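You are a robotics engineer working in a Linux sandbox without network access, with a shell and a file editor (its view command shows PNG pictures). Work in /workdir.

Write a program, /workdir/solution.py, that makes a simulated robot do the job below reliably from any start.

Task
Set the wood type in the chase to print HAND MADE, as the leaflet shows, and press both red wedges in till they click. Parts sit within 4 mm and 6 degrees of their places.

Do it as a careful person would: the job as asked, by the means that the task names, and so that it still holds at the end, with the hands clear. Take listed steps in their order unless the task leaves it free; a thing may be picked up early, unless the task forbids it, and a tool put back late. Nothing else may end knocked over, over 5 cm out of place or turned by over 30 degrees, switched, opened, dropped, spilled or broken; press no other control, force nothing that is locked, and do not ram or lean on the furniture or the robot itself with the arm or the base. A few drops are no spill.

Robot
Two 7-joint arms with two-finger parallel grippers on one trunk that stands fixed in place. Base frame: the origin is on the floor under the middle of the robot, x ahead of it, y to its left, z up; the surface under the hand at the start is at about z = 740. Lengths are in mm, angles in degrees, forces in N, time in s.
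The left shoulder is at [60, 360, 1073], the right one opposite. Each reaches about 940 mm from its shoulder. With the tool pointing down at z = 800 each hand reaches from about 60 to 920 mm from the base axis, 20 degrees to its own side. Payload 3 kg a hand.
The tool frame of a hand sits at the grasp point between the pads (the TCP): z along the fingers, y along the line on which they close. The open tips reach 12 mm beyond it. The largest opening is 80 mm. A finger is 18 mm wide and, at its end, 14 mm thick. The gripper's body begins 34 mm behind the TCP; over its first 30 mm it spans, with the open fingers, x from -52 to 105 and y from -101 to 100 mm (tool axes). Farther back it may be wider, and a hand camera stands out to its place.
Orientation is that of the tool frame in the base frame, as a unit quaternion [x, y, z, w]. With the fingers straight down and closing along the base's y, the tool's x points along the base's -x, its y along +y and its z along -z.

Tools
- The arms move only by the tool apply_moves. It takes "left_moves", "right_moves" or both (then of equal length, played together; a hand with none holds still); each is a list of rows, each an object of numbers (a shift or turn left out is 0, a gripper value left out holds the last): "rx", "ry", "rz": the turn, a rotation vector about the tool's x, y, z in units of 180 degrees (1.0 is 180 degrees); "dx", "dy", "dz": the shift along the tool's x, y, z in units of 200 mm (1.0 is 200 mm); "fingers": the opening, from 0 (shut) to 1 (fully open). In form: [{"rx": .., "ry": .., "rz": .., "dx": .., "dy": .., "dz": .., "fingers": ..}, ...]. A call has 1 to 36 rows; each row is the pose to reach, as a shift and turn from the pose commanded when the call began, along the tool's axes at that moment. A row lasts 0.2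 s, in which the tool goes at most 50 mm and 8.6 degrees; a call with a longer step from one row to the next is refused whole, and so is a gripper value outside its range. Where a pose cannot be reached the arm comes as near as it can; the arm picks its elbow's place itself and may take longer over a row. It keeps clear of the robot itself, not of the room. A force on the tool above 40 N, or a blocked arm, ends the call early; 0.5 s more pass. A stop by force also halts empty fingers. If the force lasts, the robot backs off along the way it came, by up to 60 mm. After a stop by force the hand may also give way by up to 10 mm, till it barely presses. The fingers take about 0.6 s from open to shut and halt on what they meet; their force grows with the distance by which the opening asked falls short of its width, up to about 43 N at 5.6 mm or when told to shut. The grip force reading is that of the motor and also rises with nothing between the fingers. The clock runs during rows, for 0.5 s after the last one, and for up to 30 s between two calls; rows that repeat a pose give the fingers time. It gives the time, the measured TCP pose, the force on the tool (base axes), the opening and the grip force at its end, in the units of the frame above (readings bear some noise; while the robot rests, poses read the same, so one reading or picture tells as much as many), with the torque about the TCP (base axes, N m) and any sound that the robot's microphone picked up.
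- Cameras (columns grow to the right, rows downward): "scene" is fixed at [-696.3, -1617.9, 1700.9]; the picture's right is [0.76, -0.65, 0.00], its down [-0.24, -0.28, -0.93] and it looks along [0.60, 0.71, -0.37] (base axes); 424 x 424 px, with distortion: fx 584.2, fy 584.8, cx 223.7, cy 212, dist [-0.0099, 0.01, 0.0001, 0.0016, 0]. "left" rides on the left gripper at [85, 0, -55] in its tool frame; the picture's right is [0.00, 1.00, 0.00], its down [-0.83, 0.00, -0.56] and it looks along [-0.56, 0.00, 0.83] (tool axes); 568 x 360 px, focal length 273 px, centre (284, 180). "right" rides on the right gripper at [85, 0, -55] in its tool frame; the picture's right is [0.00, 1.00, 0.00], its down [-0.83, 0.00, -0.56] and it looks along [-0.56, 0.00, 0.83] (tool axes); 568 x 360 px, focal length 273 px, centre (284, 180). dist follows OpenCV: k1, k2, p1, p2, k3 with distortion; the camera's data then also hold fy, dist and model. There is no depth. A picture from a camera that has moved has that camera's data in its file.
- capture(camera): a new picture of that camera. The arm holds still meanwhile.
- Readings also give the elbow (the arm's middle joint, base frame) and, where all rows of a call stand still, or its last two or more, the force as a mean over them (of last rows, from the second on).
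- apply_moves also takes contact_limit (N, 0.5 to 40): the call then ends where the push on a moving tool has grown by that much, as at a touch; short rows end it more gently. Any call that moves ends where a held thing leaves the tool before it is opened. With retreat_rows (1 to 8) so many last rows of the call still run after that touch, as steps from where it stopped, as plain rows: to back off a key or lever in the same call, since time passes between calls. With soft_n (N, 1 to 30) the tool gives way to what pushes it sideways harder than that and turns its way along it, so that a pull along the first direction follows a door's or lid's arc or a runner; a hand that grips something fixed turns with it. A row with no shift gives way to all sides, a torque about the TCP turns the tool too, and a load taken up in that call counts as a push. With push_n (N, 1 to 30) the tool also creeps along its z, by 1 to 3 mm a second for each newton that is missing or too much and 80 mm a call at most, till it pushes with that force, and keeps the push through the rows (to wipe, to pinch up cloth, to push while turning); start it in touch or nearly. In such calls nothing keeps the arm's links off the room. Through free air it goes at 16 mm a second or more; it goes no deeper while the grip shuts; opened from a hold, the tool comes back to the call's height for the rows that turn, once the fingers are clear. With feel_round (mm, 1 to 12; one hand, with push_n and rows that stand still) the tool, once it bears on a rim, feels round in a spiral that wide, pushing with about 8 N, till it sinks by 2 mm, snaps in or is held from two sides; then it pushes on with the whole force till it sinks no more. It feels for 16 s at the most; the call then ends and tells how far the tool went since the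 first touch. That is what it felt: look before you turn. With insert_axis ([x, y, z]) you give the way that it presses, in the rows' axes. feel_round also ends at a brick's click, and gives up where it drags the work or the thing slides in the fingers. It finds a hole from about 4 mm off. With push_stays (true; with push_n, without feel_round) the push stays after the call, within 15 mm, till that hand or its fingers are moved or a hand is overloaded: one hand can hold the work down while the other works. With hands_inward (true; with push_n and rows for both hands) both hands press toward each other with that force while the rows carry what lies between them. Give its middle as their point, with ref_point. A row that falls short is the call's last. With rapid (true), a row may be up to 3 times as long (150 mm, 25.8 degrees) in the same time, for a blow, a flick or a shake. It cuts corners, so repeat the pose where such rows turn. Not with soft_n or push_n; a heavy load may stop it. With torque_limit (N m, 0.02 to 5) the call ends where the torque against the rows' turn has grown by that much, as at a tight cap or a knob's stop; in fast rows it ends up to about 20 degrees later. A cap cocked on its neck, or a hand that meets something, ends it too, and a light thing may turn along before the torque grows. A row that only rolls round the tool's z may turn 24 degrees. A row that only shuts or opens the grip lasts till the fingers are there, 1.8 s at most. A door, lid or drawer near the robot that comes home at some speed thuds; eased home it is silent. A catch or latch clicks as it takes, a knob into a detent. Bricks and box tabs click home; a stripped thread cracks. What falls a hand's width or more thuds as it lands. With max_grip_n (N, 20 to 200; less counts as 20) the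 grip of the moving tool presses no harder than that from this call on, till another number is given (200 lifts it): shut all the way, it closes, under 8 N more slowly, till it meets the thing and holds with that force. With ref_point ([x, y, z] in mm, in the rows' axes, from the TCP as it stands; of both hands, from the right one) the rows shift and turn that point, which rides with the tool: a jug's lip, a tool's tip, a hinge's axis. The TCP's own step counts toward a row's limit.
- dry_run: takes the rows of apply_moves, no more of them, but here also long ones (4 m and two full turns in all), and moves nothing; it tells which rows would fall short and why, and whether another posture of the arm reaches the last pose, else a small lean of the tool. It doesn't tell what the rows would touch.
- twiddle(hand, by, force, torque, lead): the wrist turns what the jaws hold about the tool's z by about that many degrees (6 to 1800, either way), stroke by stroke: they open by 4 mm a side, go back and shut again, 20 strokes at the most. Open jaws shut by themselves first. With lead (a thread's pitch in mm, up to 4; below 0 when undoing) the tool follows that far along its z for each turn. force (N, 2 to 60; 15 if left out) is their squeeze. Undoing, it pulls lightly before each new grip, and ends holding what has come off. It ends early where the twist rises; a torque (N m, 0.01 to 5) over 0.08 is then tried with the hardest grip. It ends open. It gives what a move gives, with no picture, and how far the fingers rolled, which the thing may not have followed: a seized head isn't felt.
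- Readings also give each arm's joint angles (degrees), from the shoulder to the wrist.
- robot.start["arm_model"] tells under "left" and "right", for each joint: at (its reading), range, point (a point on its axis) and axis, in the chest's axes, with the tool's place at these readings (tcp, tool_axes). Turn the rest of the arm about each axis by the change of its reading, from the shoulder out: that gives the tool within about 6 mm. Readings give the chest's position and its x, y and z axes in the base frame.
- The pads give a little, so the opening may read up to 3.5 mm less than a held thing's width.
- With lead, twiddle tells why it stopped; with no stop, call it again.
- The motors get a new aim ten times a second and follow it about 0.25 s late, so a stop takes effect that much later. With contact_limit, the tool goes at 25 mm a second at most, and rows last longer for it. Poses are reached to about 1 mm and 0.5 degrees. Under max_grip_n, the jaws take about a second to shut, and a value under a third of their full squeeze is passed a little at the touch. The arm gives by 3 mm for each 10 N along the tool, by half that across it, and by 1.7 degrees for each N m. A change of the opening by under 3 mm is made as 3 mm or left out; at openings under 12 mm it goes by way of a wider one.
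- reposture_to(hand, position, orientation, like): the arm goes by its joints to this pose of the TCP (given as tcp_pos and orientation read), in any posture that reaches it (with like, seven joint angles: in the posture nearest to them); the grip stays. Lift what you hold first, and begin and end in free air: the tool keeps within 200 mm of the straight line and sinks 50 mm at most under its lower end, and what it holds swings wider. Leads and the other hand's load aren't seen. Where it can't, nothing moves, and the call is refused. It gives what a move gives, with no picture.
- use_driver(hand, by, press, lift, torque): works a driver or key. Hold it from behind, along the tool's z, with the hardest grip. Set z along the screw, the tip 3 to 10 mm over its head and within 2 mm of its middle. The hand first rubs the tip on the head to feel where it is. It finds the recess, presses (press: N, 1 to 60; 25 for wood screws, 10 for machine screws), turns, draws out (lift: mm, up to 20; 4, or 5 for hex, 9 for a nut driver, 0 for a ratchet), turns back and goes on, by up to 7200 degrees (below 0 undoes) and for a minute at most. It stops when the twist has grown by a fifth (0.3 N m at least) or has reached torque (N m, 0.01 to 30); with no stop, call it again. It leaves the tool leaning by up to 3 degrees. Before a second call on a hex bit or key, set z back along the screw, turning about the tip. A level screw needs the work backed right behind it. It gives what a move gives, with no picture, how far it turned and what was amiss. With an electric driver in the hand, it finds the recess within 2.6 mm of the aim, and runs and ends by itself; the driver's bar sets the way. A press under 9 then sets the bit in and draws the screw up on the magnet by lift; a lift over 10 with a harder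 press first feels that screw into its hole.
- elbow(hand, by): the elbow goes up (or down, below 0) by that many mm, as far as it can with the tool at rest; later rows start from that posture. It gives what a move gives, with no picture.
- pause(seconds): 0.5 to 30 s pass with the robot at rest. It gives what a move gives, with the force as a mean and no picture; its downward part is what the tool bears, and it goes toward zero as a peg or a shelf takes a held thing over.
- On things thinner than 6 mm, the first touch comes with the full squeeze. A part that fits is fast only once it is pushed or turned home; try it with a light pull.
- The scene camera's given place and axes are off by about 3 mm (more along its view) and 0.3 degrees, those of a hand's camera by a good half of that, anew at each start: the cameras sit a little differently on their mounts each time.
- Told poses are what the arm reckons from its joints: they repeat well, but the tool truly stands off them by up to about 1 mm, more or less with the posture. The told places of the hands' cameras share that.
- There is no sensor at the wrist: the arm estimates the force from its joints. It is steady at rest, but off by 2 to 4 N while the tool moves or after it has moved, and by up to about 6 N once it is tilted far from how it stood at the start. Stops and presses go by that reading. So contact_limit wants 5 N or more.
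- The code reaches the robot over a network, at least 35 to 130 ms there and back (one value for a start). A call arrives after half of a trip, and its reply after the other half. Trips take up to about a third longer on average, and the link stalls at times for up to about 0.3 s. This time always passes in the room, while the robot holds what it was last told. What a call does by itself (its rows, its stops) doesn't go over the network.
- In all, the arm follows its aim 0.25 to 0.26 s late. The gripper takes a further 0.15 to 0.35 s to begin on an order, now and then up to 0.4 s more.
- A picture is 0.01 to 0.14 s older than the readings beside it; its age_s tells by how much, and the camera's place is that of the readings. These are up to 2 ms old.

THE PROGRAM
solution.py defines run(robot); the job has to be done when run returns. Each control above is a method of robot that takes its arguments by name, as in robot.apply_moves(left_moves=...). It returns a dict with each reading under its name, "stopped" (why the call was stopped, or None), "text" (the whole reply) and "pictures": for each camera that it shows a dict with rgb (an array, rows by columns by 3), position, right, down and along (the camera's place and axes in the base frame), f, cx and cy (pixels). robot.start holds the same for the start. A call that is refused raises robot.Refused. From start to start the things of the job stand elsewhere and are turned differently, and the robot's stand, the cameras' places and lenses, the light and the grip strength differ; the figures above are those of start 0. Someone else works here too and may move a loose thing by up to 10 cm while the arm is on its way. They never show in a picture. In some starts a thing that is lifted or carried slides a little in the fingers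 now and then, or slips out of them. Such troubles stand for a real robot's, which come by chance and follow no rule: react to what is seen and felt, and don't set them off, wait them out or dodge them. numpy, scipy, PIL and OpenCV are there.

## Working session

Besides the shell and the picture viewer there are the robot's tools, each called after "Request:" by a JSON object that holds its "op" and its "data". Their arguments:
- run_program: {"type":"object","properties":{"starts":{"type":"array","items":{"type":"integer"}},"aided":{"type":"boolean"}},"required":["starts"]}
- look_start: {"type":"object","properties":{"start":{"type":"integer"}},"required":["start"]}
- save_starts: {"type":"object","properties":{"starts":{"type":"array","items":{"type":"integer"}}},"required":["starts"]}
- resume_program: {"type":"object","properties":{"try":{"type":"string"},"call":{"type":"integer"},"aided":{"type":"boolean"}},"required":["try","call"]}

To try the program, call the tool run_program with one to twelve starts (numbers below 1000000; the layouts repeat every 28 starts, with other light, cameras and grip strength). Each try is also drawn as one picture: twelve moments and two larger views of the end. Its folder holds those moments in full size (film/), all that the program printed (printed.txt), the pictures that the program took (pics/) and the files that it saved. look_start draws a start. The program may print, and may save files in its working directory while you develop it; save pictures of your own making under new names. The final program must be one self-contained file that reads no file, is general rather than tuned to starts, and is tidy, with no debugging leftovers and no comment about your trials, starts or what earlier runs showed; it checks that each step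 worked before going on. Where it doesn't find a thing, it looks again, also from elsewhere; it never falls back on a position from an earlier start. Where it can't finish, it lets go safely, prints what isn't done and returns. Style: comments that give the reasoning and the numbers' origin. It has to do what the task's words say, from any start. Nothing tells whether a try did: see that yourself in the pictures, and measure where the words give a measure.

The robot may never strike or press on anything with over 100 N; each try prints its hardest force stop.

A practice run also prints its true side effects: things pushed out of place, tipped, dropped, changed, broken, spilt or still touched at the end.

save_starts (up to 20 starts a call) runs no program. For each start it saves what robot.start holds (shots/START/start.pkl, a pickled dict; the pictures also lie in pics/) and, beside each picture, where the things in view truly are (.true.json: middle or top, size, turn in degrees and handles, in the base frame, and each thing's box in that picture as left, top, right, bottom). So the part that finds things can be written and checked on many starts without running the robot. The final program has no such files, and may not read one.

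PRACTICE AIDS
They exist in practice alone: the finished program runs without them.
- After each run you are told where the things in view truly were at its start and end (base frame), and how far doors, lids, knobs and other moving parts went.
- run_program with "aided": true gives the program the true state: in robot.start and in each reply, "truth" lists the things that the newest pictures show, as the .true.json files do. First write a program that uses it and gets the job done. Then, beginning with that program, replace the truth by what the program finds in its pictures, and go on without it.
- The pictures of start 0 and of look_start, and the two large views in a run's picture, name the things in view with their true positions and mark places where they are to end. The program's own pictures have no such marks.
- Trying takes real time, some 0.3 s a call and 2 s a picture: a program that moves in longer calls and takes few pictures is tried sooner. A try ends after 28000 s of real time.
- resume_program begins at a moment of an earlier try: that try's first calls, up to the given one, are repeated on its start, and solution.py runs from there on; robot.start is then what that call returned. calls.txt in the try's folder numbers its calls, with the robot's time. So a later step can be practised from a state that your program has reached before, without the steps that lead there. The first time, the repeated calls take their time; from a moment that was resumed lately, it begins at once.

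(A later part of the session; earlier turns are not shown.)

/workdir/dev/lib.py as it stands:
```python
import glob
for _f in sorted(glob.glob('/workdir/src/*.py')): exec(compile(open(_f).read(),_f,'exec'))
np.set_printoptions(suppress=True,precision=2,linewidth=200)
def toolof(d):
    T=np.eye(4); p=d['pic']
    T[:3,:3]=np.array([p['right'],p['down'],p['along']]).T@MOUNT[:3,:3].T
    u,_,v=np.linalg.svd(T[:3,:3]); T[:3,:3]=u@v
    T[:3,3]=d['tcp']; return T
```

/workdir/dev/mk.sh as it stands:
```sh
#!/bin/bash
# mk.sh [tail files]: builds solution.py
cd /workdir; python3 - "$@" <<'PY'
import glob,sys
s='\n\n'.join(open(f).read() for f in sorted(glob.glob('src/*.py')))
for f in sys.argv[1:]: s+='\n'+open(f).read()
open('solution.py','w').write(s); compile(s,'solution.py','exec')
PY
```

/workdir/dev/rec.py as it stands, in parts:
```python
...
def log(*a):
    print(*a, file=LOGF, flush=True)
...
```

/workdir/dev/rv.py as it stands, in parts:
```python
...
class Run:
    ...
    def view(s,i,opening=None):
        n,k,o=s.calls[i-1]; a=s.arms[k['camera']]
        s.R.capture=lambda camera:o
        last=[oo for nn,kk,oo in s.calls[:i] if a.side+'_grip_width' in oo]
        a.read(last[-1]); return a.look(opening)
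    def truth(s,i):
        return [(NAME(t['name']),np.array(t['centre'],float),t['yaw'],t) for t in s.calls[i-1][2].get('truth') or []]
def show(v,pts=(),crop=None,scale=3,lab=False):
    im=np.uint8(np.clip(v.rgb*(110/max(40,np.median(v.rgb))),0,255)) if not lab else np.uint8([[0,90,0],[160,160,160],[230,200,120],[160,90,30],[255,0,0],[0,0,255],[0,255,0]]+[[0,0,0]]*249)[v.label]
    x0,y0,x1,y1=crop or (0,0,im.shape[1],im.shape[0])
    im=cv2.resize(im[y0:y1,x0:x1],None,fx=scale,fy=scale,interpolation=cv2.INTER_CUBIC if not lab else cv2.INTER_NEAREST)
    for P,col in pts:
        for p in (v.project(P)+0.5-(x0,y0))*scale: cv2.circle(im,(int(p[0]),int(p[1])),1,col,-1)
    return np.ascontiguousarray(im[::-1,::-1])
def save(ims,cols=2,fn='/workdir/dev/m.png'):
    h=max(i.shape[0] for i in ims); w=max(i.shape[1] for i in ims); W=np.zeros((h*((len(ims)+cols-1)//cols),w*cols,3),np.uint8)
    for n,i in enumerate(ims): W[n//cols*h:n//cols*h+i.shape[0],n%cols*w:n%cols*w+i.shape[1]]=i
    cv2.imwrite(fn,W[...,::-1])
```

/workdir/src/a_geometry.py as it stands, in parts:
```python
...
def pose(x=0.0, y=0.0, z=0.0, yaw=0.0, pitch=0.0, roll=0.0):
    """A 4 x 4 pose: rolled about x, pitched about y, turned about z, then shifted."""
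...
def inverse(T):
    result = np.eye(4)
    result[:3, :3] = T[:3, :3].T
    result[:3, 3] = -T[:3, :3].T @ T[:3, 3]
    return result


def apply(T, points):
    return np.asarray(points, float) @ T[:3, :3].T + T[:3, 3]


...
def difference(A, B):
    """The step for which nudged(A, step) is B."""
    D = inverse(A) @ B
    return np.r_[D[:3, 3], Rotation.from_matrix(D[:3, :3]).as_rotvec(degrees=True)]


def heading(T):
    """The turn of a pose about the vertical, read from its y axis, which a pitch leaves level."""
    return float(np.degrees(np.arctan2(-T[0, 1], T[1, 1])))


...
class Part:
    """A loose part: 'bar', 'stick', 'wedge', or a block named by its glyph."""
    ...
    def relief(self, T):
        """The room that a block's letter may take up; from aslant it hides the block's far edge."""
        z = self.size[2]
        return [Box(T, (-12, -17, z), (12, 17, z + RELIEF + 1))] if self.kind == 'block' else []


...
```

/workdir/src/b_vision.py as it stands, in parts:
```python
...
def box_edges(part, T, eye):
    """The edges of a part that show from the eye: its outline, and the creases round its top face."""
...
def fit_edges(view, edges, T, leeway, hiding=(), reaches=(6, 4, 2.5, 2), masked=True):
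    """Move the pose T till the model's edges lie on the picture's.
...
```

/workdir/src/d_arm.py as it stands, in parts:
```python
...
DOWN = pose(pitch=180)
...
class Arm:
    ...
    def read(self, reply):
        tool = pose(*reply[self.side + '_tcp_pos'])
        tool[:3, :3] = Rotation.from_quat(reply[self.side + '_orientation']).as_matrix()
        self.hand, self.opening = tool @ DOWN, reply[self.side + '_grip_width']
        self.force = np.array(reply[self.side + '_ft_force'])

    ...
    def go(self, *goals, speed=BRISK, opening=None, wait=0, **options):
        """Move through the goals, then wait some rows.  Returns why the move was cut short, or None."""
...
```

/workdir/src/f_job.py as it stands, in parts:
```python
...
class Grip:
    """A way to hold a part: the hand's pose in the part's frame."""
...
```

Request:
{"op": "run_program", "data": {"starts": [5,9], "aided": true}}

```text
start 5: the program ran to its end; ended at 395 s after 266 calls; force stops 1, the hardest at 40 N; side effects: none; picture: runs/012_start5/film.png
truly, at the start (base frame, mm): iron chase middle [438.0, 175.0, 747.0], turned -178.0 degrees; letter h block middle [685.0, 152.0, 752.0], turned -4.0 degrees; letter a block middle [763.0, -20.0, 752.0], turned 162.0 degrees; letter n block middle [417.0, 309.0, 752.0], turned -17.0 degrees; letter d block middle [535.0, -55.0, 752.0], turned -77.0 degrees; leaf block middle [486.0, 406.0, 752.0], turned -178.0 degrees; leaf block middle [564.0, -130.0, 752.0], turned -73.0 degrees; letter m block middle [690.0, -8.0, 752.0], turned -167.0 degrees; letter a block middle [641.0, 308.0, 752.0], turned 14.0 degrees; letter d block middle [370.0, -126.0, 752.0], turned -105.0 degrees; letter e block middle [791.0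, 146.0, 752.0], turned -14.0 degrees; spacing bar middle [690.0, 396.0, 749.0], turned 163.0 degrees; spacing bar middle [754.0, 286.0, 749.0], turned 172.0 degrees; side stick middle [737.0, -197.0, 749.0], turned 66.0 degrees; locking wedge middle [652.0, 67.0, 750.0], turned -17.0 degrees; locking wedge middle [575.0, 80.0, 750.0], turned -58.0 degrees
truly, at the end (base frame, mm): iron chase middle [437.0, 174.0, 747.0], turned -178.0 degrees; letter h block middle [391.0, 126.0, 757.0], turned 2.0 degrees; letter a block middle [445.0, 185.0, 757.0], turned -178.0 degrees; letter n block middle [447.0, 129.0, 757.0], turned 2.0 degrees; letter d block middle [475.0, 130.0, 757.0], turned -178.0 degrees; leaf block middle [503.0, 131.0, 757.0], turned -178.0 degrees; leaf block middle [389.0, 182.0, 757.0], turned -178.0 degrees; letter m block middle [417.0, 184.0, 757.0], turned -178.0 degrees; letter a block middle [419.0, 128.0, 757.0], turned -178.0 degrees; letter d block middle [473.0, 186.0, 757.0], turned -178.0 degrees; letter e block middle [501.0, 187.0, 757.0], turned -178.0 degrees; spacing bar middle [447.0, 157.0, 754.0], turned 2.0 degrees; spacing bar middle [445.0, 213.0, 754.0], turned -178.0 degrees; side stick middle [366.0, 171.0, 754.0], turned 92.0 degrees; locking wedge middle [404.0, 229.0, 757.0], turned 3.0 degrees; locking wedge middle [484.0, 233.0, 756.0], turned 3.0 degrees

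start 9: the program ran to its end; ended at 238 s after 146 calls; force stops 0; side effects: none; picture: runs/012_start9/film.png
truly, at the start (base frame, mm): iron chase middle [437.0, 26.0, 747.0], turned 62.0 degrees; letter h block middle [595.0, 258.0, 752.0], turned -35.0 degrees; letter a block middle [463.0, -141.0, 752.0], turned -113.0 degrees; letter n block middle [674.0, 34.0, 752.0], turned -65.0 degrees; letter d block middle [711.0, -342.0, 752.0], turned 90.0 degrees; leaf block middle [541.0, 360.0, 752.0], turned -111.0 degrees; leaf block middle [713.0, 113.0, 752.0], turned -58.0 degrees; letter m block middle [666.0, -79.0, 752.0], turned 50.0 degrees; letter a block middle [669.0, 331.0, 752.0], turned 93.0 degrees; letter d block middle [742.0, -150.0, 752.0], turned 152.0 degrees; letter e block middle [479.0, 314.0, 752.0], turned 162.0 degrees; spacing bar middle [684.0, 228.0, 749.0], turned -94.0 degrees; spacing bar middle [794.0, 307.0, 749.0], turned 153.0 degrees; side stick middle [663.0, -232.0, 749.0], turned 120.0 degrees; locking wedge middle [583.0, -57.0, 750.0], turned -113.0 degrees; locking wedge middle [553.0, -215.0, 750.0], turned -123.0 degrees
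truly, at the end (base frame, mm): iron chase middle [436.0, 28.0, 747.0], turned 62.0 degrees; letter h block middle [418.0, 92.0, 757.0], turned 62.0 degrees; letter a block middle [405.0, 67.0, 757.0], turned 62.0 degrees; letter n block middle [392.0, 42.0, 757.0], turned -118.0 degrees; letter d block middle [711.0, -342.0, 752.0], turned 90.0 degrees; leaf block middle [365.0, -7.0, 757.0], turned 62.0 degrees; leaf block middle [471.0, 35.0, 757.0], turned -98.0 degrees; letter m block middle [666.0, -79.0, 752.0], turned 50.0 degrees; letter a block middle [669.0, 331.0, 752.0], turned 93.0 degrees; letter d block middle [379.0, 18.0, 757.0], turned 62.0 degrees; letter e block middle [479.0, 314.0, 752.0], turned 162.0 degrees; spacing bar middle [416.0, 28.0, 754.0], turned -118.0 degrees; spacing bar middle [794.0, 307.0, 749.0], turned 153.0 degrees; side stick middle [470.0, 91.0, 754.0], turned 152.0 degrees; locking wedge middle [583.0, -57.0, 750.0], turned -113.0 degrees; locking wedge middle [553.0, -215.0, 750.0], turned -123.0 degrees
ob.fill(slot)
    ~~~~~~~~^^^^^^
  File "solution.py", line 1054, in fill
    part, arm, grip, place = self.choose(slot)
                             ~~~~~~~~~~~^^^^^^
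  File "solution.py", line 961, in choose
    raise Trouble('out of reach' if parts else 'not found')
<run_path>.Trouble: not found
```

```bash
cd /workdir; for r in runs/012_start*; do echo == $r; grep -v '^   #[0-9]* [tp]' $r/log.txt | grep -v '^[a-z_]*\(_tcp\|_ori\|_joint\|_elbow\|_grip\|_ft_tor\| joints\|chest\)' | cut -c1-200 | tail -45; grep pic $r/log.txt | tail -1; done
```

```text
== runs/012_start5
TROUBLE bar stopped in row 2 (left hand): the held thing left the tool; the commanded pose is now the measured one
bar drop 10.5 None [ 0.4  1.2 -0.4] hold [-0.1   0.05 -1.41 -0.02 -0.4   0.17] 0.9695121951219512 chase 0.8083140877598153 [438.86 174.94 740.19] -177.60968806740695
leaf drop 1.0 None [ 1.  -0.4 -0.6] hold [-0.36  0.03  0.6  -0.02  0.51  0.01] 0.9852941176470589 chase 0.6214285714285714 [438.05 174.94 740.07] -177.4439443811418
M drop 0.5 None [ 0.7 -0.7  0.1] hold [ 0.64  0.1   0.07 -0.01  0.46 -0.01] 1.0 chase 0.8502415458937198 [438.64 174.81 739.8 ] -177.72774130637876
A drop 0.5 None [-1.3  0.2  0.6] hold [-0.73  0.04 -0.21 -0.01  0.78  0.  ] 1.0 chase 0.9225352112676056 [438.7  173.53 740.36] -178.18123009559952
D drop 1.0 None [ 0.6  0.2 -0.5] hold [-0.02  0.04  0.82 -0.03  0.81  0.02] 0.9705882352941176 chase 0.9283018867924528 [439.48 173.94 740.6 ] -177.66449846707863
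E drop 0.5 None [ 0.5 -0.3 -0.3] hold [-0.77  0.12 -0.55  0.    0.94 -0.04] 0.9855072463768116 chase 0.8047808764940239 [439.16 174.54 739.92] -177.5611281405876
bar drop 11.5 None [0.6 1.  0.1] hold [ 0.46  0.08 -0.4  -0.02 -0.05  0.08] 0.9559748427672956 chase 0.9745222929936306 [439.08 175.07 740.17] -177.54706433005427
wedge drop 0.5 stopped in row 3 (left hand): the force on the tool changed  [0.8 1.2 0.5] hold [-0.    1.15 -0.24 -0.41  0.01 -0.01] 0.6567164179104478 chase 0.9141914191419142 [438.59 174.9  740.  ] 
t: 359.6
left_ft_force: [-6.5, 2.6, 23.8]
left_mean force: [-6.51, 2.44, 22.98]
right_ft_force: [-1.4, 0.9, 0.6]
right_mean force: [-1.11, 1.11, 0.65]
heard: snap
t: 361.9
left_ft_force: [-7.1, 2.8, 23.2]
left_mean force: [-7.3, 2.63, 24.41]
right_ft_force: [-1.4, 0.9, 0.6]
right_mean force: [-1.38, 0.91, 0.61]
t: 364.3
left_ft_force: [-7.7, 2.8, 25.9]
left_mean force: [-7.51, 2.68, 25.13]
right_ft_force: [-1.4, 0.9, 0.6]
right_mean force: [-1.39, 0.92, 0.62]
wedge drop 8.5 None [ 0.2 -1.3 -8.3] hold [ 0.   -1.06 -0.6   0.45 -0.01  0.  ] 0.6911764705882353 chase 0.9240506329113924 [438.73 175.56 740.27] -177.6321240936034
t: 383.3
left_ft_force: [0.9, 0.3, -2.0]
left_mean force: [-0.92, 0.28, 2.76]
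right_ft_force: [0.2, 2.1, 0.2]
right_mean force: [-0.68, 1.72, -1.49]
stops so far: 1, the hardest at 40 N
stopped in row 4 (left hand): the force on the tool passed its limit at 40 N (the readings are from after the stop); the commanded pose is now the measured one
t: 385.6
left_ft_force: [-4.3, -0.2, 23.8]
left_mean force: [-4.36, -0.24, 23.32]
right_ft_force: [0.7, 1.2, -0.5]
right_mean force: [0.71, 1.19, -0.57]
stops so far: 1, the hardest at 40 N
t: 388.0
left_ft_force: [-4.3, -0.4, 23.7]
left_mean force: [-4.46, -0.25, 24.7]
right_ft_force: [0.7, 1.2, -0.6]
right_mean force: [0.69, 1.19, -0.54]
stops so far: 1, the hardest at 40 N
   #264 pic [437.0, 174.0] -178.0 h 48,46,17 y0; a -8,-11,17 y0; n -8,45,17 y0; d -36,45,17 y0; leaf -64,45,17 y0; leaf 48,-10,17 y0; m 20,-11,17 y0; a 20,45,17 y0; d -36,-11,17 y0; e -64,-11,17 y0; bar -9,17,14 y0; bar -9,-39,14 y0; stick 71,1,14 y-90; wedge 31,-56,17 y1; wedge -49,-57,16 y1
== runs/012_start9
stick drop 0.5 None [-0.2 -0.7  0.1] hold [-0.2   0.09 -0.81 -0.03 -0.03 -0.05] 0.975609756097561 chase 0.88 [436.77  26.69 740.19] 61.71540401050374
H drop 0.5 None [-1.3 -0.2  0.2] hold [ 1.08  0.03 -0.83 -0.    0.34 -0.01] 1.0 chase 0.6697247706422018 [435.9   27.48 739.73] 61.72778982058867
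A drop 0.5 None [-1.1 -0.5  1.1] hold [ 0.92  0.01 -0.18 -0.03  0.84  0.02] 1.0 chase 0.9456521739130435 [436.61  27.52 738.53] 61.83086571173087
TROUBLE N stopped in row 2 (right hand): the held thing left the tool; the commanded pose is now the measured one
N drop 0.5 None [ 0.4 -0.3 -0.1] hold [ 0.59  0.02 -0.28 -0.01  1.62  0.  ] 0.9855072463768116 chase 0.8387096774193549 [435.87  26.7  739.44] 61.82204981676584
D drop 0.5 None [-1.7 -2.2 -0.3] hold [-0.95 -0.02 -0.05  0.01 -1.65  0.  ] 0.9552238805970149 chase 0.8476190476190476 [435.73  27.41 739.75] 61.584729016595276
leaf drop 0.5 None [-1.7 -2.1  1.3] hold [-0.77 -0.    0.51  0.01  0.05  0.01] 0.9558823529411765 chase 0.9578947368421052 [435.4   27.73 739.36] 61.96997487796305
bar drop 10.5 None [ 0.4 -2.3  1.9] hold [ 0.53  0.05 -1.38 -0.   -1.14  0.02] 0.9545454545454546 chase 0.84 [435.74  27.38 739.9 ] 61.76766292984094
TROUBLE leaf out of reach
Traceback (most recent call last):
  File "solution.py", line 1113, in run
    globals().get('trial', _run)(REC)
    ~~~~~~~~~~~~~~~~~~~~~~~~~~~~^^^^^
  File "solution.py", line 1076, in run
    job.fill(slot)
    ~~~~~~~~^^^^^^
  File "solution.py", line 1054, in fill
    part, arm, grip, place = self.choose(slot)
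                             ~~~~~~~~~~~^^^^^^
  File "solution.py", line 961, in choose
    raise Trouble('out of reach' if parts else 'not found')
<run_path>.Trouble: not found

   #146 pic [436.0, 28.0] 62.0 h 48,46,17 y0; a 20,46,17 y0; n -8,45,17 y0; leaf -64,46,17 y0; leaf 23,-28,17 y20; d -36,46,17 y0; bar -9,18,14 y0; stick 72,-0,14 y-90
```

```bash
cd /workdir; grep -n -B12 -A6 'TROUBLE' runs/012_start5/log.txt | cut -c1-210 | head -40; echo ....; grep '^   #2[3-6]\|^wedge\|heard' runs/012_start5/log.txt | tail -36 | sed 's/h 48.*stick/.../' | cut -c1-250; echo; grep -B8 -A3 'TROUBLE' runs/012_start9/log.txt | cut -c1-330
```

```text
48-H drop 0.5 None [-0.1 -0.4 -0.2] hold [-0.53  0.07  0.21 -0.04  0.77  0.02] 1.0 chase 0.7393364928909952 [437.93 175.   740.2 ] -177.61604060030504
49-   #47 t83 l n3 [390.7, 129.1, 768.1] F [1.4, 0.8, -0.3] w 45.1 j [29, 19, 4, 153, -6, 9, -139]  
50-   #48 t84 l n3 [389.9, 129.4, 822.8] F [0.8, 0.4, -0.4] w 45.1 j [26, 8, 8, 155, -2, 17, -141]  
51-   #49 pic [438.0, 174.0] -178.0 h 48,43,17 y0; stick 71,1,14 y-90
52-   #50 t89 l n21 [611.2, 284.2, 818.2] F [-1.0, 0.0, 0.3] w 80.0 j [34, 28, -25, 125, 23, 31, -18]  
53-   #51 t90 l n4 [642.7, 306.6, 817.4] F [0.5, 0.0, -1.4] w 80.0 j [34, 33, -28, 118, 28, 35, 0]  
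54-   #52 pic [438.0, 174.0] -178.0 h 48,43,17 y0; stick 71,1,14 y-90
55-   #53 t92 l n5 [642.5, 308.6, 784.3] F [0.5, -0.1, -0.5] w 54.0 j [32, 37, -26, 117, 30, 32, -1]  
56-   #54 t94 l n5 [642.4, 308.1, 761.9] F [1.6, 0.6, 1.0] w 54.0 j [30, 40, -24, 116, 32, 30, -2]  
57-   #55 t96 l n3 [642.4, 308.1, 762.0] F [1.6, 0.6, 1.0] w 39.1 j [30, 40, -24, 116, 32, 30, -2]  
58-   #56 t96 l n2 [642.6, 309.2, 798.0] F [1.0, 0.1, -2.6] w 39.1 j [34, 36, -28, 118, 30, 34, -1]  
59-   #57 t98 l n21 [598.0, 273.2, 798.8] F [1.0, -0.2, -0.9] w 0.0 j [31, 29, -20, 127, 21, 27, -30] stopped in row 5 (left hand): the held thing left the tool; the commanded pose is now the  
60:TROUBLE A stopped in row 5 (left hand): the held thing left the tool; the commanded pose is now the measured one
61-   #58 t99 l n2 [597.9, 273.1, 878.8] F [1.3, -0.6, -2.5] w 80.0 j [35, 18, -25, 128, 13, 36, -25]  
62-   #59 t101 l n5 [617.6, 272.9, 940.7] F [-0.3, -0.9, -3.6] w 80.0 j [34, 24, -29, 106, 14, 72, -1]  
63-   #60 pic [438.0, 174.0] -178.0 h 48,43,17 y0; stick 71,1,14 y-90
64-   #61 t103 l n4 [619.2, 288.7, 818.4] F [1.3, -0.9, 0.2] w 80.0 j [33, 29, -24, 123, 22, 32, -14]  
65-   #62 pic [438.0, 174.0] -178.0 h 48,43,17 y0; stick 71,1,14 y-90
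66-   #63 t105 l n5 [619.5, 288.2, 784.5] F [-0.1, -0.3, -0.6] w 53.9 j [30, 34, -21, 122, 25, 28, -17]  
--
119-   #113 t172 l n2 [503.1, 134.2, 780.6] F [2.0, 0.0, -1.0] w 39.1 j [15, 26, 10, 136, -13, 20, -141]  
120-   #114 t173 l n3 [502.2, 133.8, 769.1] F [0.8, -0.1, -0.7] w 39.1 j [17, 27, 8, 136, -12, 18, -141]  
121-leaf drop 0.5 None [-1.4  0.2 -0.4] hold [-0.97  0.09  0.04  0.01  0.2  -0.03] 1.0 chase 0.7175141242937854 [438.92 174.7  740.06] -177.62560006726127
122-   #115 t175 l n3 [502.3, 134.0, 769.1] F [0.8, -0.2, -0.2] w 45.1 j [17, 27, 8, 136, -13, 18, -141]  
123-   #116 t176 l n3 [502.4, 134.0, 824.0] F [0.3, -0.2, -1.6] w 45.1 j [14, 19, 12, 138, -10, 25, -144]  
124-   #117 pic [438.0, 174.0] -178.0 h 49,44,17 y0; n -7,44,17 y0; d -36,43,17 y0; leaf -65,42,17 y0; a 21,44,17 y0; stick 71,1,14 y-90
125-   #118 t181 l n22 [691.8, 395.1, 819.0] F [0.0, -0.2, -0.8] w 80.0 j [18, 38, -22, 108, 21, 39, -33]  
126-   #119 pic [438.0, 174.0] -178.0 h 49,44,17 y0; n -7,44,17 y0; d -36,43,17 y0; leaf -65,42,17 y0; a 21,44,17 y0; stick 71,1,14 y-90
127-   #120 t183 l n5 [690.9, 396.6, 784.9] F [0.2, 0.3, 0.2] w 30.4 j [16, 41, -20, 107, 22, 36, -34]  
128-   #121 t184 l n5 [690.7, 396.7, 764.4] F [0.4, 0.0, 1.1] w 30.4 j [15, 44, -19, 106, 23, 34, -34]  
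129-   #122 t186 l n3 [690.7, 396.7, 764.2] F [0.4, 0.0, 1.0] w 15.1 j [15, 44, -19, 106, 23, 34, -34]  
130-   #123 t187 l n2 [691.0, 396.1, 800.3] F [2.1, 0.5, -1.4] w 0.0 j [16, 40, -20, 107, 21, 37, -33] stopped in row 2 (left hand): the held thing left the tool; the commanded pose is now the  
131:TROUBLE bar stopped in row 2 (left hand): the held thing left the tool; the commanded pose is now the measured one
132-   #124 t189 l n2 [691.2, 395.8, 880.2] F [0.4, 0.3, -0.4] w 79.6 j [18, 31, -23, 108, 16, 44, -30]  
133-   #125 t190 l n5 [711.2, 395.7, 939.6] F [1.2, -0.9, -4.1] w 79.6 j [16, 40, -26, 80, 14, 82, -11]  
134-   #126 pic [438.0, 174.0] -178.0 h 49,44,17 y0; n -7,44,17 y0; d -36,43,17 y0; leaf -65,42,17 y0; a 21,44,17 y0; stick 71,1,14 y-90
135-   #127 t192 l n5 [691.8, 394.2, 819.6] F [-0.1, 0.9, 0.5] w 79.6 j [17, 37, -21, 108, 20, 38, -32]  
136-   #128 pic [438.0, 174.0] -178.0 h 49,44,17 y0; n -7,44,17 y0; d -36,43,17 y0; leaf -65,42,17 y0; a 21,44,17 y0; stick 71,1,14 y-90
137-   #129 t194 l n5 [691.5, 395.1, 785.1] F [1.5, -0.8, -0.9] w 29.8 j [15, 41, -18, 107, 21, 36, -34]  
....
   #234 t351 l n2 [578.3, 82.1, 799.0] F [0.2, -1.7, -0.3] w 29.1 j [-108, -44, 136, 115, 48, 41, -150]  
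   #235 t353 l n9 [486.0, 238.8, 799.4] F [1.1, -0.8, -0.9] w 29.1 j [-98, -35, 123, 142, 62, 33, -114]  
   #236 pic [438.0, 174.0] -178.0 h 49,45,17 y0; a -7,-11,17 y0; n -7,45,17 y0; d -35,45,17 y0; leaf -63,45,17 y0; leaf 49,-11,17 y0; m 21,-11,17 y0; a 21,45,17 y0; d -35,-11,17 y0; e -63,-11,17 y0; bar -8,17,14 y0; bar -8,-40,14 y0; stick 71,1,14 y-
   #237 t355 l n4 [485.1, 238.6, 780.5] F [0.5, 1.3, -0.8] w 29.1 j [-102, -37, 127, 141, 66, 32, -118]  
   #238 t356 l n2 [485.4, 235.8, 780.7] F [-0.1, 0.9, -1.5] w 29.1 j [-101, -37, 127, 141, 66, 32, -118]  
   #239 t357 l n3 [485.3, 236.9, 769.2] F [-0.3, 0.6, 1.7] w 29.1 j [-103, -38, 130, 140, 69, 31, -119] stopped in row 3 (left hand): the force on the tool changed by as much as was asked; the c 
wedge drop 0.5 stopped in row 3 (left hand): the force on the tool changed  [0.8 1.2 0.5] hold [-0.    1.15 -0.24 -0.41  0.01 -0.01] 0.6567164179104478 chase 0.9141914191419142 [438.59 174.9  740.  ] -177.5357570199105
   #240 pic [438.0, 174.0] -178.0 h 49,45,17 y0; a -7,-11,17 y0; n -7,45,17 y0; d -35,45,17 y0; leaf -63,45,17 y0; leaf 49,-11,17 y0; m 21,-11,17 y0; a 21,45,17 y0; d -35,-11,17 y0; e -63,-11,17 y0; bar -8,17,14 y0; bar -8,-39,14 y0; stick 71,1,14 y-
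   #241 t360 l n9 [485.0, 236.8, 767.7] F [-6.5, 2.6, 23.8] w 29.1 j [-103, -39, 130, 140, 68, 32, -119]  {'heard': 'snap'}
heard: snap
   #242 t362 l n9 [485.1, 236.7, 767.7] F [-7.1, 2.8, 23.2] w 29.1 j [-103, -39, 130, 140, 69, 32, -119]  
   #243 t364 l n9 [485.1, 236.7, 767.7] F [-7.7, 2.8, 25.9] w 29.1 j [-103, -39, 130, 140, 69, 32, -119]  
   #244 t367 l n3 [485.0, 236.7, 767.7] F [0.7, 0.3, 0.9] w 35.1 j [-103, -39, 130, 140, 69, 32, -119]  
   #245 t368 l n3 [485.9, 235.7, 815.4] F [1.0, -1.7, -1.6] w 35.1 j [-94, -33, 119, 143, 59, 34, -112]  
   #246 pic [438.0, 174.0] -178.0 ... 71,1,14 y-90; wedge -49,-57,16 y0
   #247 t370 l n7 [653.5, 68.8, 807.5] F [-0.2, 0.2, -0.1] w 80.0 j [-112, -55, 131, 97, 51, 53, -108]  
   #248 pic [438.0, 174.0] -178.0 ... 71,1,14 y-90; wedge -49,-57,16 y0
   #249 t372 l n5 [653.5, 68.8, 775.7] F [1.4, -0.8, -0.1] w 43.9 j [-114, -59, 133, 96, 53, 51, -109]  
   #250 t373 l n5 [653.1, 68.4, 753.4] F [0.3, 1.5, -0.4] w 43.9 j [-115, -61, 135, 94, 55, 50, -110]  
   #251 t375 l n3 [653.5, 68.2, 753.0] F [0.6, -0.6, -0.2] w 29.5 j [-115, -61, 135, 94, 55, 50, -109]  
   #252 t376 l n2 [653.6, 68.6, 788.9] F [-0.6, -1.2, -0.8] w 29.5 j [-113, -58, 132, 96, 53, 52, -109]  
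   #253 t379 l n14 [405.6, 233.9, 790.2] F [2.0, 0.2, -0.2] w 29.5 j [-89, -27, 123, 154, 66, 25, -114]  
   #254 pic [438.0, 174.0] -178.0 ... 71,1,14 y-90; wedge 31,-59,48 y1; wedge -49,-57,16 y0
   #255 t380 l n2 [405.2, 234.1, 780.9] F [1.0, 0.1, 1.5] w 29.5 j [-91, -29, 126, 153, 69, 24, -116]  
   #256 t381 l n2 [405.2, 230.9, 780.8] F [-0.1, 0.2, -0.4] w 29.5 j [-90, -29, 126, 153, 69, 24, -116]  
   #257 t382 l n1 [405.1, 230.5, 777.6] F [-0.2, 0.8, 0.1] w 29.5 j [-91, -30, 127, 153, 70, 24, -116]  
wedge drop 8.5 None [ 0.2 -1.3 -8.3] hold [ 0.   -1.06 -0.6   0.45 -0.01  0.  ] 0.6911764705882353 chase 0.9240506329113924 [438.73 175.56 740.27] -177.6321240936034
   #258 pic [438.0, 174.0] -178.0 ... 71,1,14 y-90; wedge 31,-56,35 y1; wedge -49,-57,16 y0
   #259 t383 l n9 [405.4, 230.4, 767.3] F [0.9, 0.3, -2.0] w 29.5 j [-94, -32, 130, 152, 74, 24, -119] stopped in row 4 (left hand): the force on the tool passed its limit at 40 N (the readings {'stops so far': '1, the hardest at 40 N'}
   #260 t386 l n9 [405.8, 230.3, 767.3] F [-4.3, -0.2, 23.8] w 29.5 j [-94, -32, 130, 152, 74, 24, -119]  {'stops so far': '1, the hardest at 40 N'}
   #261 t388 l n9 [405.8, 230.3, 767.3] F [-4.3, -0.4, 23.7] w 29.5 j [-94, -32, 130, 152, 74, 24, -119]  {'stops so far': '1, the hardest at 40 N'}
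   #262 t390 l n3 [405.7, 230.3, 767.4] F [0.9, 0.8, -1.3] w 35.5 j [-94, -32, 130, 152, 74, 24, -119]  {'stops so far': '1, the hardest at 40 N'}
   #263 t392 l n3 [406.1, 230.7, 814.9] F [-0.8, -0.7, -0.4] w 35.5 j [-80, -24, 113, 156, 58, 26, -108]  {'stops so far': '1, the hardest at 40 N'}
   #264 pic [437.0, 174.0] -178.0 ... 71,1,14 y-90; wedge 31,-56,17 y1; wedge -49,-57,16 y1
   #265 t394 l n11 [340.1, 438.9, 1093.3] F [0.1, -0.3, -1.6] w 79.6 j [-63, -64, 37, 156, 33, 83, -48]  {'stops so far': '1, the hardest at 40 N'}
   #266 t395 r n1 [340.0, -440.0, 1100.0] F [0.2, 2.4, -1.2] w 80.0 j [5, -52, -17, 156, -14, 75, -2]  {'stops so far': '1, the hardest at 40 N'}

   #64 pic [437.0, 27.0] 62.0 h 48,45,17 y0; a 19,44,17 y0; stick 70,-0,14 y-90
   #65 t108 l n11 [339.5, 440.4, 1099.7] F [1.1, 0.4, 3.2] w 80.0 j [37, -68, -40, 154, -36, 88, 21]  
   #66 t112 r n16 [673.3, 34.0, 817.3] F [-0.3, 0.5, 0.3] w 79.4 j [14, 54, 25, 79, -25, 53, -70]  
   #67 pic [437.0, 27.0] 62.0 h 48,45,17 y0; a 19,44,17 y0; stick 70,-0,14 y-90
   #68 t114 r n5 [674.3, 34.0, 784.5] F [-1.1, -0.5, -0.7] w 53.6 j [15, 57, 24, 78, -26, 50, -70]  
   #69 t115 r n5 [674.0, 33.7, 762.3] F [0.0, 0.6, -0.7] w 53.6 j [16, 60, 23, 77, -27, 49, -69]  
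   #70 t117 r n3 [674.0, 33.6, 762.2] F [-0.2, 0.6, -1.0] w 39.1 j [16, 60, 23, 77, -27, 49, -69]  
   #71 t118 r n2 [674.0, 33.6, 799.3] F [0.0, -0.2, -1.4] w 21.1 j [15, 56, 24, 79, -26, 51, -70] stopped in row 2 (right hand): the held thing left the tool; the commanded pose is now the 
TROUBLE N stopped in row 2 (right hand): the held thing left the tool; the commanded pose is now the measured one
   #72 t119 r n2 [674.2, 33.5, 879.0] F [1.4, -1.1, -1.8] w 80.0 j [13, 48, 26, 80, -23, 58, -71]  
   #73 t123 r n15 [339.9, -440.7, 1098.9] F [-0.2, 0.9, -1.2] w 80.0 j [-24, -50, 6, 157, 5, 73, -21]  
   #74 t127 l n14 [693.1, 33.5, 940.2] F [0.1, 0.4, 3.9] w 80.0 j [45, 58, -39, 55, 37, 95, 13]  
--
   #136 pic [436.0, 28.0] 62.0 h 48,46,17 y0; a 20,46,17 y0; n -8,45,17 y0; leaf -64,46,17 y0; d -36,46,17 y0; bar -9,18,14 y0; stick 72,-0,14 y-90
   #137 t226 l n9 [712.9, 113.1, 818.4] F [0.7, 0.1, 3.0] w 80.0 j [157, -67, -120, 86, -62, 64, -8]  
   #138 pic [436.0, 28.0] 62.0 h 48,46,17 y0; a 20,46,17 y0; n -8,45,17 y0; leaf -64,46,17 y0; d -36,46,17 y0; bar -9,18,14 y0; stick 72,-0,14 y-90
   #139 t227 l n5 [712.9, 112.3, 785.5] F [0.2, 1.1, 2.0] w 54.0 j [158, -70, -122, 85, -64, 62, -7]  
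   #140 t229 l n5 [712.6, 112.5, 763.2] F [1.7, 0.8, 1.9] w 54.0 j [159, -72, -124, 84, -65, 61, -7]  
   #141 t230 l n3 [712.7, 112.6, 763.1] F [1.7, 0.8, 2.1] w 39.1 j [159, -72, -124, 84, -65, 61, -7]  
   #142 t231 l n2 [712.6, 112.6, 799.5] F [1.0, 0.3, 1.7] w 39.1 j [158, -69, -121, 86, -63, 63, -7]  
   #143 t235 l n16 [503.5, 59.3, 800.2] F [1.4, 1.5, 2.6] w 39.1 j [164, -39, -132, 126, -50, 37, 118]  {'left hand out of reach, approached as far as the arm can': 'row 14 (row 14: joint 1, 7 at its end (1 is at the shoulder); short by 6.0 mm and 3.0 degrees)'}
TROUBLE leaf out of reach
   #144 t236 l n2 [503.5, 58.4, 880.0] F [1.7, -0.1, 2.0] w 79.8 j [154, -31, -120, 128, -40, 43, 112]  
   #145 t238 l n8 [523.3, 58.6, 939.5] F [-0.1, -1.1, 2.5] w 79.8 j [148, -46, -108, 110, -32, 74, 55]  
   #146 pic [436.0, 28.0] 62.0 h 48,46,17 y0; a 20,46,17 y0; n -8,45,17 y0; leaf -64,46,17 y0; leaf 23,-28,17 y20; d -36,46,17 y0; bar -9,18,14 y0; stick 72,-0,14 y-90
```

View /workdir/runs/012_start5/film.png

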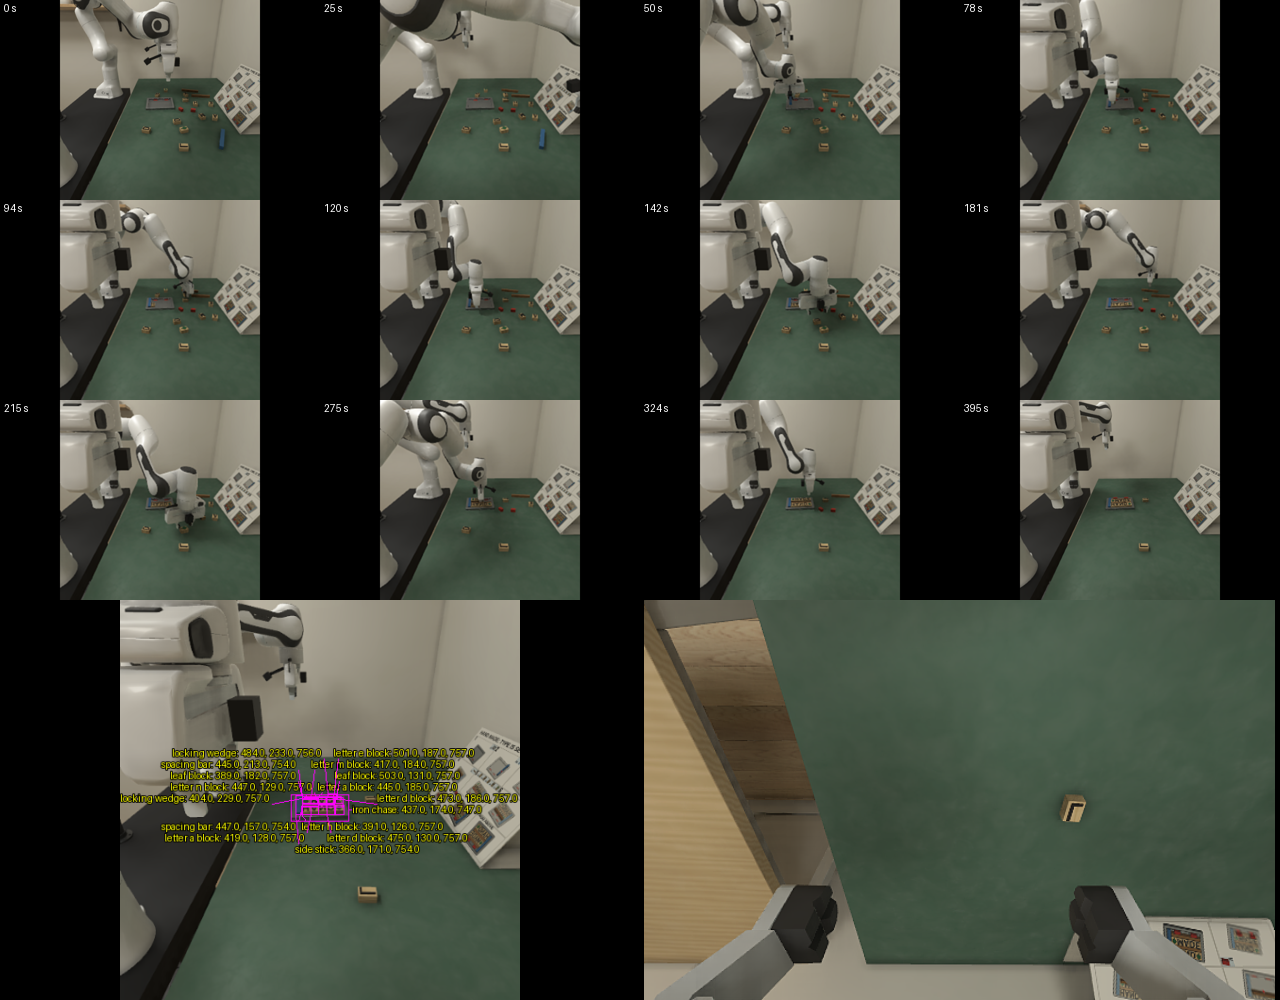

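```bash
cd /workdir/dev; cat > x1.py <<'E'
from rv import *
r=Run('012_start5'); ims=[]
for i in (236,):
    v=r.view(i,30); p=Part('wedge',np.eye(4))
    print([t[3] for t in r.truth(i) if t[0]=='wedge'],(v.tool@DOWN)[:3,3],heading(v.tool@DOWN))
    for turn in (90,270):
        g=Grip(p,True,turn,0,0,0); T0=v.tool@DOWN@inverse(g.T)
        T,s,sp=fit_edges(v,box_edges(p,T0,v.eye),T0,(.3,3,3,4,.3,.3),p.relief(T0),reaches=(12,8,4,2.5))
        print(i,difference(T0,T),s,sp, T[:3,3])
    ims.append(show(v,[(apply(T,box_edges(p,T0,v.eye).points),(0,255,255))],(190,200,380,360),3.4))
ims.append(show(r.view(240,30),[],(190,200,380,360),3.4))
ims.append(show(r.view(246),[],(190,140,380,300),3.4))
ims.append(show(r.view(264),[],(100,60,480,360),1.7))
save(ims[:4])
E
python3 x1.py
cat > t1.py <<'E'

def trial(robot):
    arm = Arm(robot, 'left')
    def J(tag, o): log(tag, o['t'], o['left_tcp_pos'], o['left_joint angles'], o['left_elbow'], o['stopped'], [k for k in o if k not in robot.start])
    J('start', robot.start)
    o = robot.elbow(hand='left', by=300); J('elbow', o); log(o['text'][-300:]); arm.read(o); arm.aim = arm.hand
    arm.go(pose(z=100) @ arm.aim, pose(500, 300, 1000))
    q = Rotation.from_matrix((arm.aim @ DOWN)[:3, :3]).as_quat()
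    try:
        o = robot.reposture_to(hand='left', position=list(arm.aim[:3, 3]), orientation=list(q), like=[8, -10, 0, 135, 0, 55, 8]); J('repo', o); log(o['text'][-300:])
    except robot.Refused as e:
        log('refused', e)
    arm.read(o); arm.aim = arm.hand
    for y in (0, 100, 190):
        arm.go(pose(500, 300, 1000, -y))
    o = robot.elbow(hand='left', by=300); J('elbow', o)
    o = robot.elbow(hand='left', by=300); J('elbow', o)
    log(robot.start['arm_model']['left'] if 'arm_model' in robot.start else '')
E
cd ..; dev/mk.sh dev/rec.py dev/t1.py; grep -n '' runs/012_start9/calls.txt | sed -n '136,141p' | cut -c1-150
```

```text
[{'name': 'locking wedge', 'centre': [652.0, 67.0, 750.0], 'size': [30.0, 18.0, 21.0], 'yaw': -17.0, 'tilt': 0, 'foot_top_z': [740.0, 761.0]}, {'name': 'locking wedge', 'centre': [486.0, 235.0, 787.0], 'size': [30.0, 18.0, 21.0], 'yaw': 2.0, 'tilt': 0, 'foot_top_z': [776.0, 797.0]}] [485.84 238.73 799.11] -87.49527002884784
236 [-0.    1.15 -0.24 -0.41  0.01 -0.01] 0.6567164179104478 [0.26 1.94 1.11 1.1  0.29 0.3 ] [485.99 234.56 775.88]
236 [ 0.01  0.87 -0.11 -0.16  0.    0.  ] 0.3013698630136986 [0.29 1.56 1.67 2.94 0.3  0.3 ] [485.65 242.57 776.  ]
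136:136 223.2 s capture
137:137 225.6 s apply_moves
138:138 225.7 s capture
139:139 227.4 s apply_moves
140:140 228.9 s apply_moves
141:141 230.5 s apply_moves
```

View /workdir/dev/m.png

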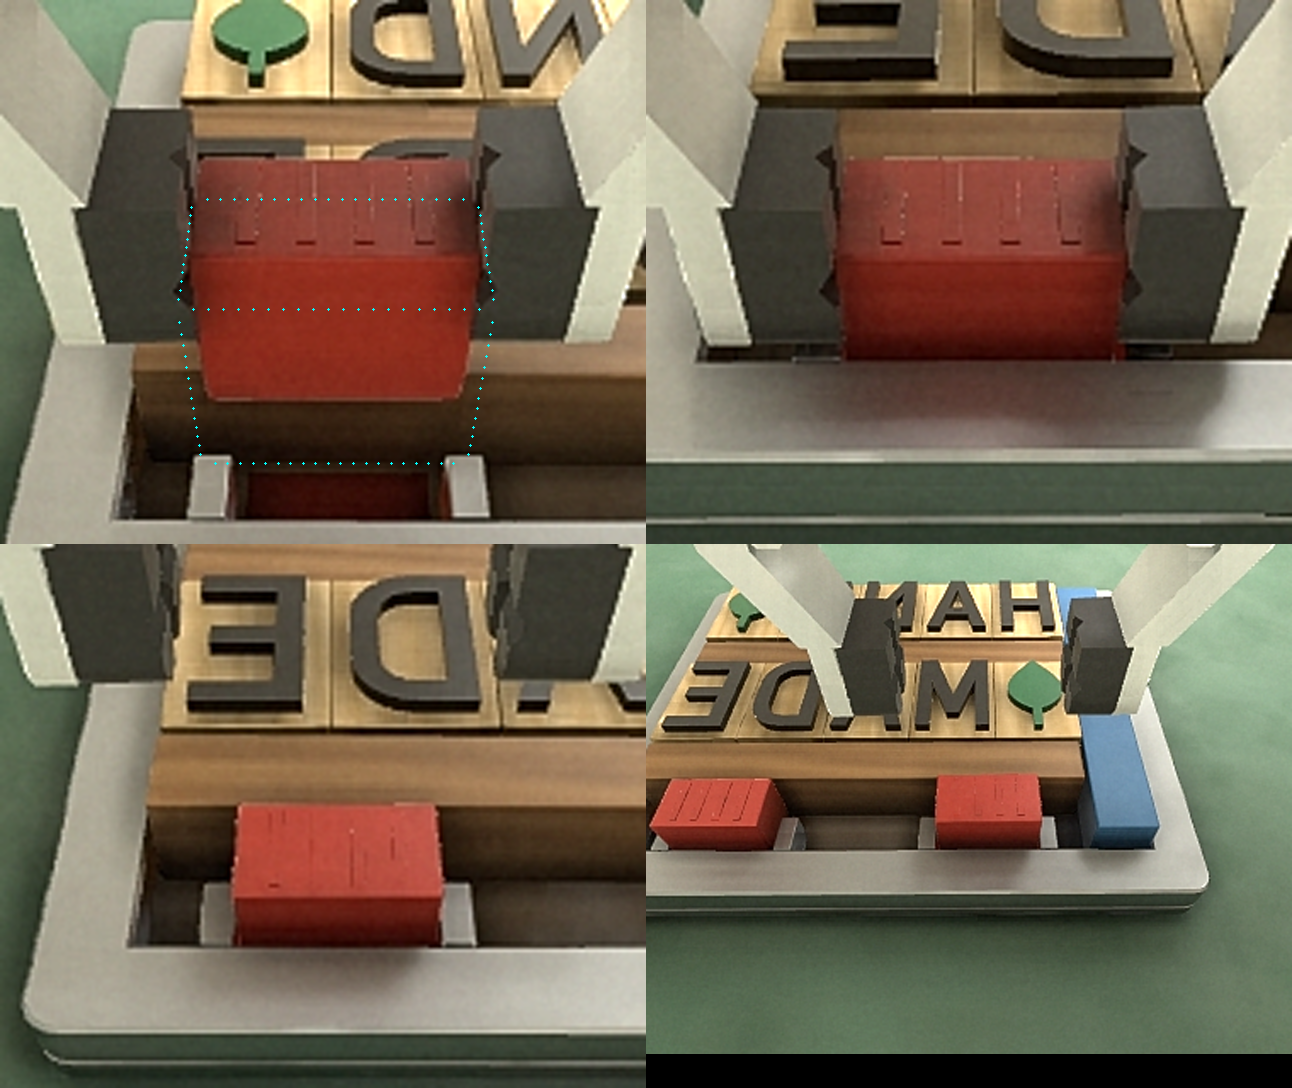

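Request:
{"op": "resume_program", "data": {"try": "012_start9", "call": 138, "aided": true}}

```text
start 9: the program ran to its end; ended at 241 s after 8 calls; force stops 0; side effects: none; picture: runs/013_start9/film.png
truly, at the start (base frame, mm): iron chase middle [437.0, 26.0, 747.0], turned 62.0 degrees; letter h block middle [595.0, 258.0, 752.0], turned -35.0 degrees; letter a block middle [463.0, -141.0, 752.0], turned -113.0 degrees; letter n block middle [674.0, 34.0, 752.0], turned -65.0 degrees; letter d block middle [711.0, -342.0, 752.0], turned 90.0 degrees; leaf block middle [541.0, 360.0, 752.0], turned -111.0 degrees; leaf block middle [713.0, 113.0, 752.0], turned -58.0 degrees; letter m block middle [666.0, -79.0, 752.0], turned 50.0 degrees; letter a block middle [669.0, 331.0, 752.0], turned 93.0 degrees; letter d block middle [742.0, -150.0, 752.0], turned 152.0 degrees; letter e block middle [479.0, 314.0, 752.0], turned 162.0 degrees; spacing bar middle [684.0, 228.0, 749.0], turned -94.0 degrees; spacing bar middle [794.0, 307.0, 749.0], turned 153.0 degrees; side stick middle [663.0, -232.0, 749.0], turned 120.0 degrees; locking wedge middle [583.0, -57.0, 750.0], turned -113.0 degrees; locking wedge middle [553.0, -215.0, 750.0], turned -123.0 degrees
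truly, at the end (base frame, mm): iron chase middle [436.0, 28.0, 747.0], turned 62.0 degrees; letter h block middle [418.0, 92.0, 757.0], turned 62.0 degrees; letter a block middle [405.0, 67.0, 757.0], turned 62.0 degrees; letter n block middle [392.0, 42.0, 757.0], turned -118.0 degrees; letter d block middle [711.0, -342.0, 752.0], turned 90.0 degrees; leaf block middle [365.0, -7.0, 757.0], turned 62.0 degrees; leaf block middle [713.0, 113.0, 752.0], turned -58.0 degrees; letter m block middle [666.0, -79.0, 752.0], turned 50.0 degrees; letter d block middle [379.0, 18.0, 757.0], turned 62.0 degrees; letter e block middle [479.0, 314.0, 752.0], turned 162.0 degrees; spacing bar middle [416.0, 28.0, 754.0], turned -118.0 degrees; spacing bar middle [794.0, 307.0, 749.0], turned 153.0 degrees; side stick middle [470.0, 91.0, 754.0], turned 152.0 degrees; locking wedge middle [583.0, -57.0, 750.0], turned -113.0 degrees; locking wedge middle [553.0, -215.0, 750.0], turned -123.0 degrees; letter t block middle [625.0, 165.0, 752.0], turned -88.0 degrees
```

```bash
cd /workdir; cut -c1-900 $(ls -d runs/* | tail -1)/log.txt
```

```text
start 225.7 [712.9, 113.4, 818.5] [157.1, -66.9, -120.4, 86.2, -61.7, 64.2, -7.6] [371.2, 414.1, 1159.0] None []
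elbow 226.8 [712.6, 112.3, 818.7] [163.0, -59.3, -130.9, 87.3, -50.2, 57.5, -11.5] [364.0, 387.9, 1188.0] None ['left hand out of reach, approached as far as the arm can']
_ft_torque: [0.11, -0.03, -0.01]
right_grip_width: 80.0
right_gripper_force: 0.1
right_joint angles: [-140.9, 68.9, 139.2, 153.9, -37.6, 89.1, 22.2]
right_elbow: [-117.0, -573.8, 1245.1]
chest position: [-0.2, 0.0, 1072.9]
chest axes: [[1.0, 0.0, 0.0001], [0.0, 1.0, 0.0001], [-0.0001, -0.0001, 1.0]]
   #2 t230 l n11 [499.3, 299.8, 999.3] F [0.7, 1.1, 3.4] w 80.0 j [76, -31, -66, 142, -34, 56, 34]  
repo 232.2 [500.1, 300.2, 1000.0] [7.5, -12.3, 0.2, 143.8, 0.0, 48.4, 7.6] [73.0, 358.0, 1399.0] None []
.7]
right_ft_torque: [-0.05, 0.07, 0.1]
right_grip_width: 80.0
right_gripper_force: 0.1
right_joint angles: [-140.8, 68.9, 139.1, 153.8, -37.7, 89.1, 22.2]
right_elbow: [-117.0, -573.8, 1245.1]
chest position: [-0.0, 0.1, 1072.9]
chest axes: [[1.0, 0.0, -0.0001], [0.0, 1.0, 0.0], [0.0001, 0.0, 1.0]]
   #4 t233 l n1 [500.0, 300.1, 1000.2] F [1.4, 1.7, 2.1] w 80.0 j [8, -12, 0, 144, 0, 48, 8]  
   #5 t236 l n13 [499.5, 299.7, 999.7] F [0.4, 1.7, 1.2] w 80.0 j [17, -12, -10, 144, -3, 49, -90]  
   #6 t239 l n12 [499.9, 299.5, 1000.1] F [1.4, 1.3, 3.8] w 80.0 j [27, -13, -19, 144, -6, 49, -178]  
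elbow 240.1 [499.9, 299.5, 1000.1] [26.6, -13.0, -18.7, 143.7, -5.5, 48.6, -177.8] [76.0, 381.2, 1397.8] None ['left hand out of reach, approached as far as the arm can']
elbow 241.0 [499.9, 299.4, 1000.0] [26.6, -13.0, -18.7, 143.7, -5.5, 48.6, -177.8] [76.0, 381.2, 1397.8] None ['left hand out of reach, approached as far as the arm can']
{'at': [14.73, -8.21, 5.78, 140.61, 1.17, 47.59, 19.57], 'range': [[-164.0, 164.0], [-99.0, 99.0], [-164.0, 164.0], [6.0, 174.0], [-164.0, 164.0], [-33.0, 179.0], [-209.0, 119.0]], 'point': [[60.0, 360.0, 0.0], [60.0, 360.0, 0.0], [16.4, 371.5, 312.8], [92.8, 342.8, 324.5], [411.5, 227.0, 126.2], [411.5, 227.0, 126.2], [494.3, 197.3, 19.2]], 'axis': [[0.0, 0.0, -1.0], [0.2543, 0.9671, 0.0], [0.1381, -0.0363, -0.9898], [0.3494, 0.9369, 0.0144], [-0.6948, 0.2488, 0.6748], [0.3364, 0.9417, -0.0008], [0.0007, 0.0006, 1.0]], 'slides': [False, False, False, False, False, False, False], 'tcp': [494.2, 197.3, -80.8], 'tool_axes': [[-1.0, 0.0015, 0.0007], [0.0015, 1.0, -0.0006], [-0.0007, -0.0006, -1.0]]}
```

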